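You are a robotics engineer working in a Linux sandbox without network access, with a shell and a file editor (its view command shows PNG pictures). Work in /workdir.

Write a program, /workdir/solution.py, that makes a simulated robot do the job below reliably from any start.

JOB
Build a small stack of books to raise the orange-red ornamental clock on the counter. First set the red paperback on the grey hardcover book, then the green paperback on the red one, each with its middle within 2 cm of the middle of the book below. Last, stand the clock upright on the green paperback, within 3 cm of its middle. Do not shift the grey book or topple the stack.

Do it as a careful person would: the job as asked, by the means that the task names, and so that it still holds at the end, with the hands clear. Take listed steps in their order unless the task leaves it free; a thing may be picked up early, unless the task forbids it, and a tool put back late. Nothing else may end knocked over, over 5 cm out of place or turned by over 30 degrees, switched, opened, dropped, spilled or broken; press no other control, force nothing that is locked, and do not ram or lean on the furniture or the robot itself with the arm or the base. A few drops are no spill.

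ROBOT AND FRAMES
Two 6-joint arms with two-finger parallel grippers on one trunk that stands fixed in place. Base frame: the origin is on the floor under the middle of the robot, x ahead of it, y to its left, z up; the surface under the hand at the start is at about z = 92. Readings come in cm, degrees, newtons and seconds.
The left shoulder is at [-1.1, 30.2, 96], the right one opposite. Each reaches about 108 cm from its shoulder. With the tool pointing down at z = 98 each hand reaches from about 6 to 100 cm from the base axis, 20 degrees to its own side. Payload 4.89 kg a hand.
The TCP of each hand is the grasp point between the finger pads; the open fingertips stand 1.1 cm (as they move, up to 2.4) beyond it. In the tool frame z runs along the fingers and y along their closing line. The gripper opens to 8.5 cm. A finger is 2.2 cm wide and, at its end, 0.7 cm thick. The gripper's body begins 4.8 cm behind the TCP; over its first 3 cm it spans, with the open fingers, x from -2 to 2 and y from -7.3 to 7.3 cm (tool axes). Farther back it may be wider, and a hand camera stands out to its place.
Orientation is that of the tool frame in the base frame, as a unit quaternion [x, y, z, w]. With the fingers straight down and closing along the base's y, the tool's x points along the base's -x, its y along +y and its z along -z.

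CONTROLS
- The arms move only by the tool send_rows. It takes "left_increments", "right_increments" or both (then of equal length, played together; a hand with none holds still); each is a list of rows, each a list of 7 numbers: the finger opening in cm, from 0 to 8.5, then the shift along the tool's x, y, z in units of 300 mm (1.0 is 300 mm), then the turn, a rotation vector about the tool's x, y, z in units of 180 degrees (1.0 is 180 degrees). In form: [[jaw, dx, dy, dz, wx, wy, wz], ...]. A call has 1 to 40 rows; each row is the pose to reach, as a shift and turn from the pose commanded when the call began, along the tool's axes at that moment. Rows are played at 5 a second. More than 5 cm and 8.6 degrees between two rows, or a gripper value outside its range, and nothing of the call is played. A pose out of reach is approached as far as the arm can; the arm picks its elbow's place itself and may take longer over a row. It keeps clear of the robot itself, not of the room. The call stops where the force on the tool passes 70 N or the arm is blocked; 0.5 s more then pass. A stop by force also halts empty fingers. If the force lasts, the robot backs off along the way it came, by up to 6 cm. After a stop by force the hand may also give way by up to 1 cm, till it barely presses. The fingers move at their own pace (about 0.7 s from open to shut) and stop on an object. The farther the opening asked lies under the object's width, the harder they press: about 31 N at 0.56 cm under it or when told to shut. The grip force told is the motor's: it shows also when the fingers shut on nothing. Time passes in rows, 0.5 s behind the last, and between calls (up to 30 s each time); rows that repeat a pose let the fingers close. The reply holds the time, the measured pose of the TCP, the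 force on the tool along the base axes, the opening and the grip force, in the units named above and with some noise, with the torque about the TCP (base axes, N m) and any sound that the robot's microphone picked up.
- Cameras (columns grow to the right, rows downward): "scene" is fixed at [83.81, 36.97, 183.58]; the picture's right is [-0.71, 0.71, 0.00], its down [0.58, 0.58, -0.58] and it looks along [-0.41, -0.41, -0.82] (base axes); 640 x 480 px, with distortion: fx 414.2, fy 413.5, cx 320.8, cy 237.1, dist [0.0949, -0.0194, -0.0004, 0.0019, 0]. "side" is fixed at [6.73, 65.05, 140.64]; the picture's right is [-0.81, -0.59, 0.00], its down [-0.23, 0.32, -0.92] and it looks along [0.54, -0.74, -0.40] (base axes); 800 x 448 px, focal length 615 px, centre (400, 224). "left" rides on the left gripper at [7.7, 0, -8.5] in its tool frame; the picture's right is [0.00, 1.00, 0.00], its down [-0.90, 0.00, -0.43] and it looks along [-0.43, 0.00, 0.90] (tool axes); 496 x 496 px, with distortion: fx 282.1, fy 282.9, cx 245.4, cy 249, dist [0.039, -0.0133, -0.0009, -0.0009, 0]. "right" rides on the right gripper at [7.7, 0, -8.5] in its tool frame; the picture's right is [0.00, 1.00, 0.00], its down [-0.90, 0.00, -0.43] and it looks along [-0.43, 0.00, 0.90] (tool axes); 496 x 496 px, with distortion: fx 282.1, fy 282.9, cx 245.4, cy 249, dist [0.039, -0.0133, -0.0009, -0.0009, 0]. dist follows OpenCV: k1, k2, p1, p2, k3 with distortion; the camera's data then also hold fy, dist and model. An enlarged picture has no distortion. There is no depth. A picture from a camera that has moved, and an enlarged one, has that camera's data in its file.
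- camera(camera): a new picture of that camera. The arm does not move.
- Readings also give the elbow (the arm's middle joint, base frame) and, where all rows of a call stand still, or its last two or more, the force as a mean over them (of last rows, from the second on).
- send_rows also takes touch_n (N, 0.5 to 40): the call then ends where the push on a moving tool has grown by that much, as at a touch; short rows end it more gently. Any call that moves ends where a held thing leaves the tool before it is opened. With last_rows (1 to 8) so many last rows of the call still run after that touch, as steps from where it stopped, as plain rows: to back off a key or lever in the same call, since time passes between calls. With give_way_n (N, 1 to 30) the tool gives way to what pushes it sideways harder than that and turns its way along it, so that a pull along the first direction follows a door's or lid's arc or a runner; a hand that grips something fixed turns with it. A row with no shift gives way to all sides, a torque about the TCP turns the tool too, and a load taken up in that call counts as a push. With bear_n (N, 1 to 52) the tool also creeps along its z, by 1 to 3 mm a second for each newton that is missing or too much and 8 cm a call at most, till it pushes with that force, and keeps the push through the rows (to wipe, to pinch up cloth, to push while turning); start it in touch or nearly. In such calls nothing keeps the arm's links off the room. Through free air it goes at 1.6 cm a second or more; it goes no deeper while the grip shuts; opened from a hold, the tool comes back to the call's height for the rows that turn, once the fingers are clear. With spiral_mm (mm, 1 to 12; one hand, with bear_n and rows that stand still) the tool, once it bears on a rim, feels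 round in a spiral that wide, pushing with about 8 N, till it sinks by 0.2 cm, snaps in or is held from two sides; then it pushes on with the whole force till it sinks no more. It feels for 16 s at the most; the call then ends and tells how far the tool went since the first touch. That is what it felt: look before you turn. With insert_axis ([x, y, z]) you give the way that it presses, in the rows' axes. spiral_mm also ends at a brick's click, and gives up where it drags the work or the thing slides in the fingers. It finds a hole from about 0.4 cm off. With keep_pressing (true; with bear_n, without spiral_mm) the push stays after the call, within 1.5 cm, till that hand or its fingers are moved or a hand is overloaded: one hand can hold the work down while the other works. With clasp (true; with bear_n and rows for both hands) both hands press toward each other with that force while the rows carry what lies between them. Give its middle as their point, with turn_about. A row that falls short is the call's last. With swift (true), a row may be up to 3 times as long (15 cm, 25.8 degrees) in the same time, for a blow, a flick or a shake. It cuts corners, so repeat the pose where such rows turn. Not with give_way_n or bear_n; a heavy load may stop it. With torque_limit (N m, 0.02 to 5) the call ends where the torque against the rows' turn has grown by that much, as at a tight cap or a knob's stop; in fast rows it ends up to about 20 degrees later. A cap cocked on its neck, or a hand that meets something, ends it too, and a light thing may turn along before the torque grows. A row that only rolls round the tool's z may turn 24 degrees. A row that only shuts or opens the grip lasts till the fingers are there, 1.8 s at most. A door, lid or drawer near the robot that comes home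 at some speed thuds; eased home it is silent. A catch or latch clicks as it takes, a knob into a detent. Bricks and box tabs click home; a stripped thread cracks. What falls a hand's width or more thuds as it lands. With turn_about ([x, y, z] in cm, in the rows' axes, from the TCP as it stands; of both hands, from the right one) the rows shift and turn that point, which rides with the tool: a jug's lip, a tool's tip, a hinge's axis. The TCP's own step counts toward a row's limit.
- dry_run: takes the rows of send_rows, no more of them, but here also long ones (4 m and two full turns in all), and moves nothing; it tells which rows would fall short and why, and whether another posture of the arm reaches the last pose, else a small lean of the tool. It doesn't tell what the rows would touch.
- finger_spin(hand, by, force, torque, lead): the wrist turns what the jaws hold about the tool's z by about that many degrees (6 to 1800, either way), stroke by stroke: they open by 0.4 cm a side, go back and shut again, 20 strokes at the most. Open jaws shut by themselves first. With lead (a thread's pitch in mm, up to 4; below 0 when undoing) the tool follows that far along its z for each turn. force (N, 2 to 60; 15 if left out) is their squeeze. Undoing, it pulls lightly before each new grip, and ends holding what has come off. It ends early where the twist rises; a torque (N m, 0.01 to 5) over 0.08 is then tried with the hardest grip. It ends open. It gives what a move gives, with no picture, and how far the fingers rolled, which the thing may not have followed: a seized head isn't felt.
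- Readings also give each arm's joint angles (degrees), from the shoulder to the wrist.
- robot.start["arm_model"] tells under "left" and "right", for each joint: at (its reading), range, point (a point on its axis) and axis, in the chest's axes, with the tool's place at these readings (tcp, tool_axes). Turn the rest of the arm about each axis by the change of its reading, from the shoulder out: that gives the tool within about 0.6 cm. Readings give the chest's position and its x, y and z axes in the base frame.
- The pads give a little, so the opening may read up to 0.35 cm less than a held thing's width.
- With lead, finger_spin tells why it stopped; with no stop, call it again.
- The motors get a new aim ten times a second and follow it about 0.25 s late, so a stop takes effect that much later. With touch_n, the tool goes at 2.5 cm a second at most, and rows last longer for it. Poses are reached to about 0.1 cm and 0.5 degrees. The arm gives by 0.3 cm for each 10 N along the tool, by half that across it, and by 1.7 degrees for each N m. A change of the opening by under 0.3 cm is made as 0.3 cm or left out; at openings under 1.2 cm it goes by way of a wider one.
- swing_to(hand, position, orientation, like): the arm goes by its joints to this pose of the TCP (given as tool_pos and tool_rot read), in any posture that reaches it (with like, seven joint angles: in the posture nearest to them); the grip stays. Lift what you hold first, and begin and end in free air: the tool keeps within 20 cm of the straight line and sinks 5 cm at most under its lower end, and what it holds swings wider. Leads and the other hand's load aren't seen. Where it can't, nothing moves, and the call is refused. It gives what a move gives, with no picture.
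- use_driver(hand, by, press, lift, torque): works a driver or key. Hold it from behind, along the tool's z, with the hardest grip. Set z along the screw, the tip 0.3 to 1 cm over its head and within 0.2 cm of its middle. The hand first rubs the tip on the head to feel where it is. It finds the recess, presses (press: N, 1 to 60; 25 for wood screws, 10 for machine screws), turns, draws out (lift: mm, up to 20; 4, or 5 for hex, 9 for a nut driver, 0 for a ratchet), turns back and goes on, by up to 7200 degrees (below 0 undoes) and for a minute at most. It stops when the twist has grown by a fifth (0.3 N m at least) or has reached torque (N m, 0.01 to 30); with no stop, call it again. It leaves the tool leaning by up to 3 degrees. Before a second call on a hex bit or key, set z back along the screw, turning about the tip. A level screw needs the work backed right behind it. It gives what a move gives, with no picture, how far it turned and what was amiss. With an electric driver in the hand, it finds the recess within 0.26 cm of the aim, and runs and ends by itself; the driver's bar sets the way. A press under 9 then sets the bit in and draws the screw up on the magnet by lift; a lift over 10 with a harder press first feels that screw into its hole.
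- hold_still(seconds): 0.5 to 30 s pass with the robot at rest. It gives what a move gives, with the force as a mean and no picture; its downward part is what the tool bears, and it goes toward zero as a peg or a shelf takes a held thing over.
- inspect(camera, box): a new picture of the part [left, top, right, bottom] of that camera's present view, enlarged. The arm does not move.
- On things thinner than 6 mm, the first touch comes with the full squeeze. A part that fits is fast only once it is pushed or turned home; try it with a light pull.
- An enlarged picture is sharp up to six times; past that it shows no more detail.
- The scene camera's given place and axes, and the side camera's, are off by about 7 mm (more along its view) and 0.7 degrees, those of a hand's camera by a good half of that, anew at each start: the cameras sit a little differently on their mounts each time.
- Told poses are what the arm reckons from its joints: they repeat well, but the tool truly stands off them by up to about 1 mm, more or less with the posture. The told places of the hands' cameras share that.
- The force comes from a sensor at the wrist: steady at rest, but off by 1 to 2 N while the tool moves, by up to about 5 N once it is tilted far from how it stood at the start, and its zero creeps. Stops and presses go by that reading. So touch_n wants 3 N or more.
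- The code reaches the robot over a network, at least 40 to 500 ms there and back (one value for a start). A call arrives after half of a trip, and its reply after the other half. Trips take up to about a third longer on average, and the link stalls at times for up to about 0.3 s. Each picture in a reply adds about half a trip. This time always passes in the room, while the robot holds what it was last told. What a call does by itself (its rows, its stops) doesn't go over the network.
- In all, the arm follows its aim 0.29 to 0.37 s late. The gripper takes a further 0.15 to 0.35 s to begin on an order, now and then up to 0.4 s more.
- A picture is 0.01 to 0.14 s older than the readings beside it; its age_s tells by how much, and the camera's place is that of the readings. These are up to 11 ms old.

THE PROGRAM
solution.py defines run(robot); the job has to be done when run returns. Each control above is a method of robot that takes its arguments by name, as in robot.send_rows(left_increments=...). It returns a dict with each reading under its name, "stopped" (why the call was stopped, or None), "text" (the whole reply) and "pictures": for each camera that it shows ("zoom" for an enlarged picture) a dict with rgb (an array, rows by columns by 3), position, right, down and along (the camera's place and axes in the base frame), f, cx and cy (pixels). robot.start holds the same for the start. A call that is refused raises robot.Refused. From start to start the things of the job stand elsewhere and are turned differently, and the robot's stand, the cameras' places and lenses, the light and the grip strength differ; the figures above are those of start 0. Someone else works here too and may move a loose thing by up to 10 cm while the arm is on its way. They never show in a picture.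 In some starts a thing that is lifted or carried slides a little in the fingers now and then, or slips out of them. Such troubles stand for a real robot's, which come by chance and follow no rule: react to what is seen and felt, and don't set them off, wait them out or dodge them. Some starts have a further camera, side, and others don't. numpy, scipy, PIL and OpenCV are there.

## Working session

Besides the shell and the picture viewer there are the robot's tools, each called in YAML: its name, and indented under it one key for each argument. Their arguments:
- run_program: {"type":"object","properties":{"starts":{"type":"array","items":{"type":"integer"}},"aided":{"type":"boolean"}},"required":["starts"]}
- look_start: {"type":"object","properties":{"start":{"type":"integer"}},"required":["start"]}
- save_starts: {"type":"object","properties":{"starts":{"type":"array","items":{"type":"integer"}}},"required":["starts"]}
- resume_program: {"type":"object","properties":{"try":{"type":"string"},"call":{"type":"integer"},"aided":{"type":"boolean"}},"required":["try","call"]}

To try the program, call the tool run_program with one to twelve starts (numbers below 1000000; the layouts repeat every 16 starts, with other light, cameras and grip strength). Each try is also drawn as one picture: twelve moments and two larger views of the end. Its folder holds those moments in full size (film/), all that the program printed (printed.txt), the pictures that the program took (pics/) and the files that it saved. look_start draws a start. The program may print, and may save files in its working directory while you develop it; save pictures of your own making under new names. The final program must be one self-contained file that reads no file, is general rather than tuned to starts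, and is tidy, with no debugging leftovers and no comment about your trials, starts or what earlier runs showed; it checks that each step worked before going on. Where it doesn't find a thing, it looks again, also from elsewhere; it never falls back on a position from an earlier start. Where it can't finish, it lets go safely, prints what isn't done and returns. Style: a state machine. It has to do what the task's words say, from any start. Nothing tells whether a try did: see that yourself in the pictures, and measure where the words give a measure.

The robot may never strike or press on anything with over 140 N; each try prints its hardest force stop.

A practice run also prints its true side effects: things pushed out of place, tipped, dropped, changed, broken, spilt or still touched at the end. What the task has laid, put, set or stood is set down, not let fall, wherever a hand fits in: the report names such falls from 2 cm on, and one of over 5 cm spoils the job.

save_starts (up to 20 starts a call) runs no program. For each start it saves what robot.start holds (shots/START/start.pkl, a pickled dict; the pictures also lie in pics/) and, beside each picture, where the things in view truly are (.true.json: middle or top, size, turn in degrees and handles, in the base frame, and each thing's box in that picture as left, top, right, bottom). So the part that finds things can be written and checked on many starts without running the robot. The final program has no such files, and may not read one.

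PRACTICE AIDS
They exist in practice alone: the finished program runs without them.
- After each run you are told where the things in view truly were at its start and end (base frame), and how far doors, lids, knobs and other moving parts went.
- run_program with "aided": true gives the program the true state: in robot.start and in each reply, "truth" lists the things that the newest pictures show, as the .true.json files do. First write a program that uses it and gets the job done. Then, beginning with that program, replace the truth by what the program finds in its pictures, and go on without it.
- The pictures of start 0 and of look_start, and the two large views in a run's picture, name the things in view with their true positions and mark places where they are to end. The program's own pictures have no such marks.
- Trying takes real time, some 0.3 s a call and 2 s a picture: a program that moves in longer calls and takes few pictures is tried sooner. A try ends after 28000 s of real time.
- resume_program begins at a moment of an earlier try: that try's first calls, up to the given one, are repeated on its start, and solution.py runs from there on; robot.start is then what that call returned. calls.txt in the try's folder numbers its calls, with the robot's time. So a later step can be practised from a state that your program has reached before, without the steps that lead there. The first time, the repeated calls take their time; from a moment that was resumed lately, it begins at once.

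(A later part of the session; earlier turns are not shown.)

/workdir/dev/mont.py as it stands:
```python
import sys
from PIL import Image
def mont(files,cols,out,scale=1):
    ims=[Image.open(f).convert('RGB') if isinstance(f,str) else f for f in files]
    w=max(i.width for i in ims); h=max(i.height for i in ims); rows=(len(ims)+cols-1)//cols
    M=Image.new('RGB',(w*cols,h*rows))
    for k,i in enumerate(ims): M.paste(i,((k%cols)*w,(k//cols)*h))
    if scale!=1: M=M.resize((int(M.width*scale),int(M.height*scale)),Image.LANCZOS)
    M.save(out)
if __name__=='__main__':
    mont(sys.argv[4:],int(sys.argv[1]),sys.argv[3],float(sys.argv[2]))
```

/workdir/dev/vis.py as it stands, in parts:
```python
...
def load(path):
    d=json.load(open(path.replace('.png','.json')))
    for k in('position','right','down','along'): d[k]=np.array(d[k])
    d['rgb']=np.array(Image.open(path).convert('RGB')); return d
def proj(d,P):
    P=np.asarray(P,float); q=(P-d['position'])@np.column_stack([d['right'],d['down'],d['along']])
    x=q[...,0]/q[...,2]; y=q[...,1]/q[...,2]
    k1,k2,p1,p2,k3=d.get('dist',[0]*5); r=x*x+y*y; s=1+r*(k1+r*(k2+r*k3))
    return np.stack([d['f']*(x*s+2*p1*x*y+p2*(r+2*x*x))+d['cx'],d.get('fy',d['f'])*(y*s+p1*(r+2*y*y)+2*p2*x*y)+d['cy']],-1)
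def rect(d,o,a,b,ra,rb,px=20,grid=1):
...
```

run_program:
  starts: [1]
  aided: true

```text
start 1: the program ran to its end; ended at 94 s after 66 calls; force stops 0; side effects: none; picture: runs/007_start1/film.png
truly, at the start (base frame, cm): paperback middle [48.5, -34.2, 100.7], turned 0.0 degrees; book middle [48.7, -4.0, 93.6], turned -180.0 degrees; paperback middle [58.7, 18.0, 93.5], turned 178.0 degrees; ceramic clock middle [79.5, -21.6, 101.3], turned -108.0 degrees
truly, at the end (base frame, cm): paperback middle [49.1, -4.0, 96.9], turned -69.0 degrees; book middle [48.8, -4.0, 93.6], turned 176.0 degrees; paperback middle [58.7, 18.0, 93.5], turned 178.0 degrees; ceramic clock middle [49.1, -4.0, 107.9], turned -108.0 degrees; detergent drawer middle [31.6, 7.6, 78.8], slid to 0.0 (shut 0.0, open 15.0)
truly, parts that move: detergent drawer slides from 0 (shut) to 150 (open) mm: 0 at the start, 0 to 0 on the way, 0 at the end; wash temperature dial turns from -60 (shut) to 60 (open) degrees: -60 at the start, -60 to -60 on the way, -60 at the end; wash program dial turns from 0 (shut) to 260 (open) degrees: 0 at the start, 0 to 0 on the way, 0 at the end; galley light switch turns from -6 (shut) to 6 (open) degrees: 6 at the start, 6 to 6 on the way, 6 at the end
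3.6], -170.0, 90, [92.0, 95.2])
t 55.9 stop None pics []
   right [37.06, -4.07, 120.73] F [-1.5, 2.8, 1.2] Tq [-0.32, 0.0, -0.35] w 6.03 q [52.2, -12.1, 0.0, 112.6, 136.5, 127.3, 129.4]
t 58.4 stop None pics []
   right [54.99, -20.05, 124.98] F [0.0, 0.0, 0.0] Tq [-0.02, 0.02, -0.02] w 7.55 q [9.5, 5.6, 0.0, 68.3, 74.1, 89.5, 117.5]
t 61.5 stop None pics []
   right [79.51, -21.74, 115.23] F [0.4, -0.2, -0.1] Tq [0.02, 0.07, -0.01] w 7.55 q [5.4, 40.5, 0.0, 32.9, 73.2, 90.5, 113.5]
   truth clock ([79.5, -21.6, 101.3], -108.0, 0, [92.0, 110.6])
t 63.5 stop None pics []
   right [79.51, -21.64, 115.34] F [0.0, -0.6, 0.0] Tq [0.07, 0.01, -0.02] w 7.55 q [5.3, 40.3, 0.0, 33.3, 73.6, 89.9, 113.4]
t 68.1 stop None pics []
   right [79.49, -21.59, 107.59] F [0.3, -0.6, 0.4] Tq [0.07, 0.07, 0.01] w 7.55 q [5.4, 37.6, 0.0, 49.4, 87.0, 89.9, 113.4]
t 70.6 stop None pics []
   right [79.47, -21.6, 107.6] F [-0.7, -1.5, 0.6] Tq [0.01, -0.02, 0.0] w 5.0 q [5.4, 37.5, 0.0, 49.6, 87.1, 89.9, 113.4]
   truth clock ([79.7, -21.7, 101.4], -108.0, 1, [92.0, 110.7])
t 74.3 stop None pics []
   right [79.5, -21.5, 110.53] F [0.3, -0.3, -4.0] Tq [0.05, 0.08, -0.03] w 5.0 q [5.4, 38.2, 0.0, 44.0, 82.2, 89.9, 113.5]
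   truth clock ([79.8, -21.6, 104.3], -108.0, 1, [94.9, 113.7])
t 79.4 stop None pics []
   right [69.53, -21.6, 117.63] F [0.0, -0.4, -4.5] Tq [0.05, 0.01, 0.01] w 5.0 q [6.3, 23.4, 0.0, 56.5, 79.8, 90.3, 114.4]
   truth clock ([69.8, -21.7, 111.4], -108.0, 1, [102.0, 120.8])
t 84.7 stop None pics []
   right [49.16, -3.92, 116.23] F [0.1, -0.1, -3.6] Tq [0.01, 0.05, -0.03] w 5.0 q [28.0, 9.2, 0.0, 77.2, 86.5, 90.0, 136.0]
   truth clock ([49.4, -4.1, 110.0], -108.0, 1, [100.6, 119.3])
t 89.2 stop stopped in row 13 (right hand): the force on the tool changed by as much as was asked; the commanded pose now lies on the row's line, as far along as the tool got pics []
   right [49.08, -3.98, 114.22] F [-0.2, 0.2, -2.0] Tq [-0.03, -0.02, 0.02] w 5.0 q [28.0, 8.9, 0.0, 80.5, 89.6, 90.0, 136.0]
t 91.0 stop None pics []
   right [49.08, -3.98, 114.22] F [0.0, 0.4, 0.3] Tq [-0.07, 0.01, 0.01] w 7.47 q [28.0, 8.9, 0.0, 80.5, 89.6, 90.0, 136.0]
t 92.8 stop None pics []
   right [49.11, -3.91, 126.21] F [0.8, -0.1, -1.0] Tq [-0.01, 0.13, -0.01] w 7.47 q [28.0, 11.9, 0.0, 59.1, 71.2, 90.0, 136.0]
   truth clock ([49.1, -4.0, 107.9], -108.0, 0, [98.6, 117.2])
   truth red ([49.1, -4.0, 96.9], -69.0, 90, [95.2, 98.6])
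   truth grey ([48.8, -4.0, 93.6], 176.0, 90, [92.0, 95.2])
```

```bash
cd /workdir/runs/007_start1; cut -c1-150 printed.txt | grep -v 'truth grey' | sed -n 5,58p; cd pics;  python3 /workdir/dev/mont.py 4 0.7 /tmp/a.png $(ls *_left.png | sed -n '4,11p')
```

```text
   truth red ([48.5, -34.2, 100.7], 0.0, 0, [92.0, 109.5])
t 9.4 stop None pics []
   right [48.53, -34.19, 114.69] F [-0.5, -0.1, 0.5] Tq [0.01, -0.05, 0.01] w 8.51 q [-7.7, -10.8, 0.0, 99.1, 88.1, 89.9, 82.5]
t 12.9 stop None pics []
   right [48.52, -34.27, 108.47] F [-0.3, 0.5, 1.0] Tq [-0.08, -0.04, 0.01] w 8.51 q [-7.8, -10.5, 0.0, 108.0, 97.3, 89.9, 82.3]
t 16.0 stop None pics []
   right [48.53, -34.27, 108.48] F [0.0, 0.6, 0.8] Tq [-0.13, -0.1, 0.04] w 3.4 q [-7.8, -10.5, 0.0, 107.9, 97.3, 89.9, 82.3]
t 18.6 stop None pics []
   right [48.47, -34.16, 113.41] F [-0.2, 0.2, -3.0] Tq [-0.04, -0.03, -0.01] w 3.4 q [-7.6, -11.0, 0.0, 101.1, 90.0, 89.9, 82.5]
   truth red ([48.4, -34.1, 105.7], 0.0, 0, [97.0, 114.5])
t 24.2 stop None pics []
   right [44.77, -4.01, 108.91] F [-1.6, 2.3, -1.0] Tq [-0.26, 0.27, -0.31] w 3.4 q [45.1, 1.8, 0.0, 123.6, 170.4, 125.5, 119.7]
   truth red ([51.0, -4.0, 104.5], 1.0, 55, [98.1, 110.9])
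t 29.6 stop stopped in row 18 (right hand): the force on the tool changed by as much as was asked; the commanded pose now lies on the row's line, as f
   right [44.98, -4.05, 105.84] F [-2.0, 3.0, 0.3] Tq [-0.24, 0.06, -0.36] w 3.4 q [45.0, 5.3, 0.0, 126.2, 177.4, 125.6, 119.5]
   truth red ([51.3, -4.0, 101.5], 0.0, 56, [95.2, 107.9])
t 32.8 stop None pics []
   right [44.97, -4.05, 105.82] F [-2.6, 3.0, 1.2] Tq [-0.32, 0.04, -0.36] w 6.03 q [45.0, 5.4, 0.0, 126.2, 177.5, 125.6, 119.4]
   truth red ([50.7, -4.0, 101.0], 0.0, 60, [95.2, 106.9])
t 35.8 stop None pics []
   right [44.23, -3.98, 104.38] F [-1.7, 2.8, 1.2] Tq [-0.31, 0.1, -0.34] w 6.03 q [44.8, 4.6, 0.0, 126.4, 173.0, 123.6, 121.6]
   truth red ([50.3, -4.0, 100.4], 0.0, 65, [95.2, 105.6])
t 39.3 stop None pics []
   right [43.03, -3.99, 101.48] F [-3.3, 2.2, 0.2] Tq [-0.24, -0.12, -0.26] w 6.03 q [45.7, 6.3, 0.0, 128.6, 174.9, 123.5, 123.1]
   truth red ([49.5, -4.0, 99.0], 0.0, 76, [95.2, 102.8])
t 41.9 stop None pics []
   right [42.43, -3.96, 100.29] F [-2.1, 2.0, 1.3] Tq [-0.21, 0.09, -0.23] w 6.03 q [46.2, 7.2, 0.0, 129.7, 176.2, 123.5, 123.9]
   truth red ([49.3, -4.0, 98.3], 0.0, 81, [95.2, 101.4])
t 44.5 stop None pics []
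   right [41.75, -4.08, 99.86] F [-2.0, 2.4, 0.2] Tq [-0.28, 0.02, -0.27] w 6.03 q [46.8, 7.2, 0.0, 130.5, 176.7, 123.9, 124.4]
   truth red ([49.1, -4.0, 97.8], 0.0, 84, [95.2, 100.5])
t 46.9 stop None pics []
   right [41.08, -3.98, 99.62] F [-2.0, 2.2, 0.1] Tq [-0.24, 0.01, -0.28] w 6.03 q [47.6, 7.1, 0.0, 131.0, 176.7, 124.3, 125.2]
   truth red ([49.1, -4.0, 97.5], 0.0, 86, [95.2, 99.7])
t 49.8 stop None pics []
   right [40.46, -3.95, 99.56] F [-1.6, 2.0, 1.4] Tq [-0.23, -0.03, -0.25] w 6.03 q [48.4, 7.1, 0.0, 131.6, 177.4, 125.0, 125.8]
   truth red ([49.1, -4.0, 96.9], 9.0, 90, [95.2, 98.6])
t 52.8 stop None pics []
   right [39.06, -4.04, 100.8] F [-1.5, 2.7, 1.0] Tq [-0.3, -0.03, -0.32] w 6.03 q [49.9, 4.3, 0.0, 131.6, 173.3, 126.0, 127.1]
   truth red ([49.1, -4.0, 96.9], 9.0, 90, [95.2, 98.6])
t 55.9 stop None pics []
   right [37.06, -4.07, 120.73] F [-1.5, 2.8, 1.2] Tq [-0.32, 0.0, -0.35] w 6.03 q [52.2, -12.1, 0.0, 112.6, 136.5, 127.3, 129.4]
t 58.4 stop None pics []
   right [54.99, -20.05, 124.98] F [0.0, 0.0, 0.0] Tq [-0.02, 0.02, -0.02] w 7.55 q [9.5, 5.6, 0.0, 68.3, 74.1, 89.5, 117.5]
t 61.5 stop None pics []
   right [79.51, -21.74, 115.23] F [0.4, -0.2, -0.1] Tq [0.02, 0.07, -0.01] w 7.55 q [5.4, 40.5, 0.0, 32.9, 73.2, 90.5, 113.5]
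   truth clock ([79.5, -21.6, 101.3], -108.0, 0, [92.0, 110.6])
t 63.5 stop None pics []
   right [79.51, -21.64, 115.34] F [0.0, -0.6, 0.0] Tq [0.07, 0.01, -0.02] w 7.55 q [5.3, 40.3, 0.0, 33.3, 73.6, 89.9, 113.4]
t 68.1 stop None pics []
   right [79.49, -21.59, 107.59] F [0.3, -0.6, 0.4] Tq [0.07, 0.07, 0.01] w 7.55 q [5.4, 37.6, 0.0, 49.4, 87.0, 89.9, 113.4]
t 70.6 stop None pics []
   right [79.47, -21.6, 107.6] F [-0.7, -1.5, 0.6] Tq [0.01, -0.02, 0.0] w 5.0 q [5.4, 37.5, 0.0, 49.6, 87.1, 89.9, 113.4]
   truth clock ([79.7, -21.7, 101.4], -108.0, 1, [92.0, 110.7])
```

View /tmp/a.png

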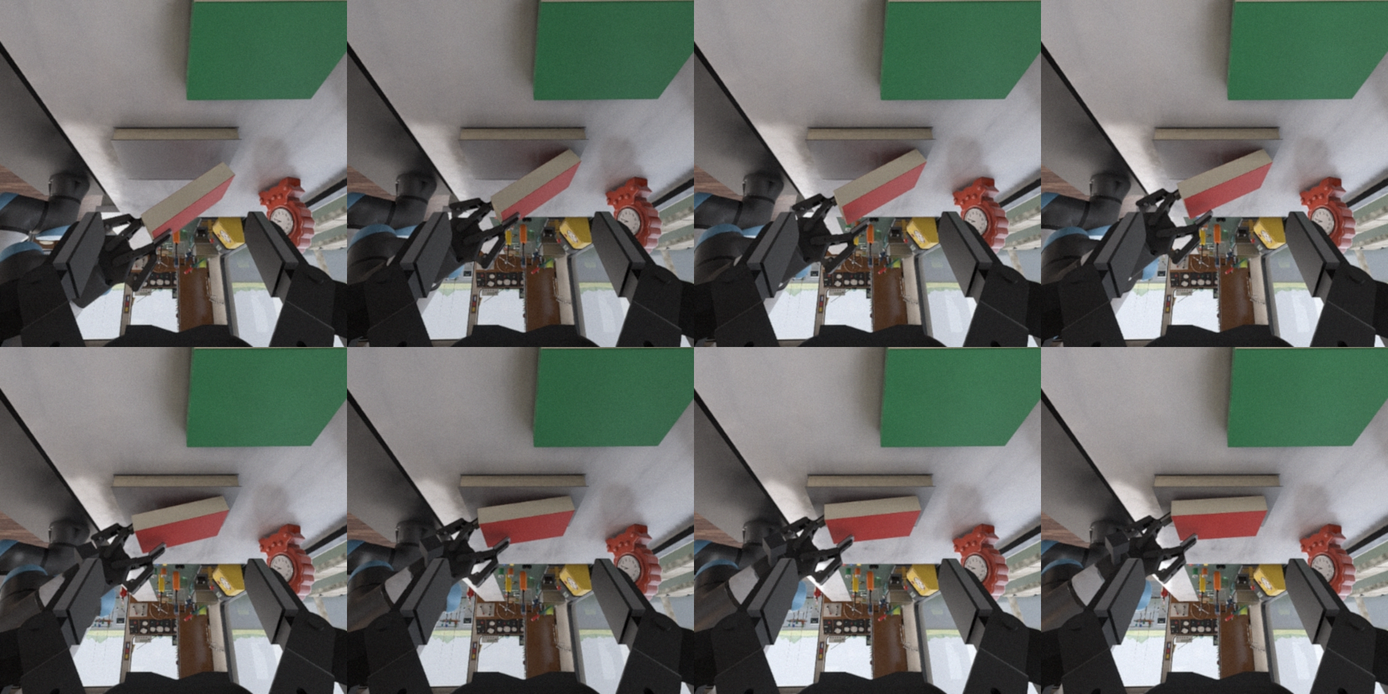

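```bash
cd /workdir/dev; cat > data.py <<'E'
import json,glob,pickle,math,numpy as np
def shot(s):
    d=pickle.load(open(f'/workdir/shots/{s}/start.pkl','rb')); th={}
    for f in glob.glob(f'/workdir/shots/{s}/pics/*.true.json'):
        for t in json.load(open(f))['things']:
            if 'size' in t:
                n={(3.4,11):'red',(3.2,16):'grey',(3.0,11):'green',(12.6,4.8):'clock'}.get(tuple(t['size'][:2]))
                if n: th[n]=t
    return d,th
ALL=sorted(int(p.split('/')[-1]) for p in glob.glob('/workdir/shots/*'))
E
python3 - <<'E'
from vis import *; from data import *
import matplotlib
E
python3 - <<'E'
from vis import *; from data import *
S={k:[] for k in('red','clock','green','grey','counter','pages')}
for s in ALL:
    d,th=shot(s)
    for cam,p in d['pictures'].items():
        im=cv2.GaussianBlur(p['rgb'],(0,0),1.0).astype(float)
        def smp(P):
            uv=proj(p,P).round().astype(int); ok=(uv[:,0]>=0)&(uv[:,1]>=0)&(uv[:,0]<im.shape[1])&(uv[:,1]<im.shape[0])
            return im[uv[ok,1],uv[ok,0]]
        g=np.random.rand(200,3)*2-1
        w=smp(np.array([62,-10,92])+g*[25,35,0]); w=w[(w.max(1)-w.min(1)<0.3*w.max(1))&(w.max(1)>70)]
        if len(w)<10: continue
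        wb=np.median(w,0); S['counter'].append(wb)
        for n,off,ext in(('red',[0,0,0],[0,3,6]),('clock',[0,0,-5],[1,3,3]),('green',[0,0,1.5],[6,3,0]),('grey',[0,0,1.6],[8,5,0]),('pages',[0,0,8.75],[0.5,3,0])):
            k='red' if n=='pages' else n
            if k not in th: continue
            v=smp(np.array(th[k]['centre'])+off+g*ext)
            if len(v)>100:
                m=np.median(v,0); S[n].append(np.r_[m/wb,m])
np.set_printoptions(precision=2,suppress=True,linewidth=150)
for n,v in S.items():
    v=np.array(v); L=np.log(v[:,:3])
    F=np.c_[L[:,0]-L[:,1],L[:,2]-L[:,1],v[:,:3].max(1)]
    if n in('red','clock'): F=F[F[:,0]>0.3]; F=np.c_[F,F[:,1]/F[:,0]]
    if n=='green': F=F[F[:,0]<-0.2]
    print(n,len(v),len(F)); print(np.percentile(F,[0,5,25,50,75,95,100],axis=0).T)
from mont import mont
ims=[]
for s in (0,3,4,6,9,11,15,19):
    d,th=shot(s)
    for cam in('left','right','scene','side'):
        ims.append(rect(d['pictures'][cam],np.array(th['grey']['centre'])+[0,0,1.6],[0,-1,0],[1,0,0],(-14,14),(-17,17),6.5,0))
mont(ims,8,'/tmp/a.png')
E
```

```text
red 105 83
[[ 0.36  0.55  0.86  1.02  1.11  1.17  1.21]
 [-0.27 -0.12 -0.1  -0.08 -0.05 -0.01 -0.  ]
 [ 0.68  0.77  0.9   1.    1.11  1.35  1.46]
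 [-0.75 -0.18 -0.1  -0.08 -0.06 -0.01 -0.  ]]
clock 140 121
[[ 0.42  0.6   0.73  0.81  0.86  0.93  1.05]
 [-0.36 -0.3  -0.25 -0.21 -0.16 -0.08 -0.03]
 [ 0.55  0.66  0.79  0.87  1.02  1.24  1.47]
 [-0.39 -0.34 -0.31 -0.27 -0.22 -0.13 -0.03]]
green 124 123
[[-0.81 -0.78 -0.68 -0.55 -0.48 -0.33 -0.26]
 [-0.47 -0.43 -0.39 -0.31 -0.28 -0.2  -0.12]
 [ 0.5   0.67  0.73  0.76  0.8   0.85  0.98]]
grey 137 137
[[-0.05 -0.03 -0.02 -0.01 -0.01  0.    0.05]
 [-0.05 -0.01  0.    0.01  0.02  0.03  0.05]
 [ 0.41  0.77  0.82  0.86  0.92  1.1   1.37]]
counter 144 144
[[ -0.1   -0.07  -0.03  -0.01   0.01   0.04   0.07]
 [ -0.04  -0.02   0.01   0.02   0.05   0.08   0.1 ]
 [116.   135.15 150.   165.   178.   191.85 211.  ]]
pages 105 105
[[-0.1  -0.01  0.01  0.02  0.04  0.69  1.05]
 [-0.99 -0.13 -0.11 -0.1  -0.08 -0.02 -0.  ]
 [ 0.19  0.41  1.1   1.2   1.27  1.33  1.48]]Traceback (most recent call last):
  File "<stdin>", line 2, in <module>
ModuleNotFoundError: No module named 'matplotlib'
```

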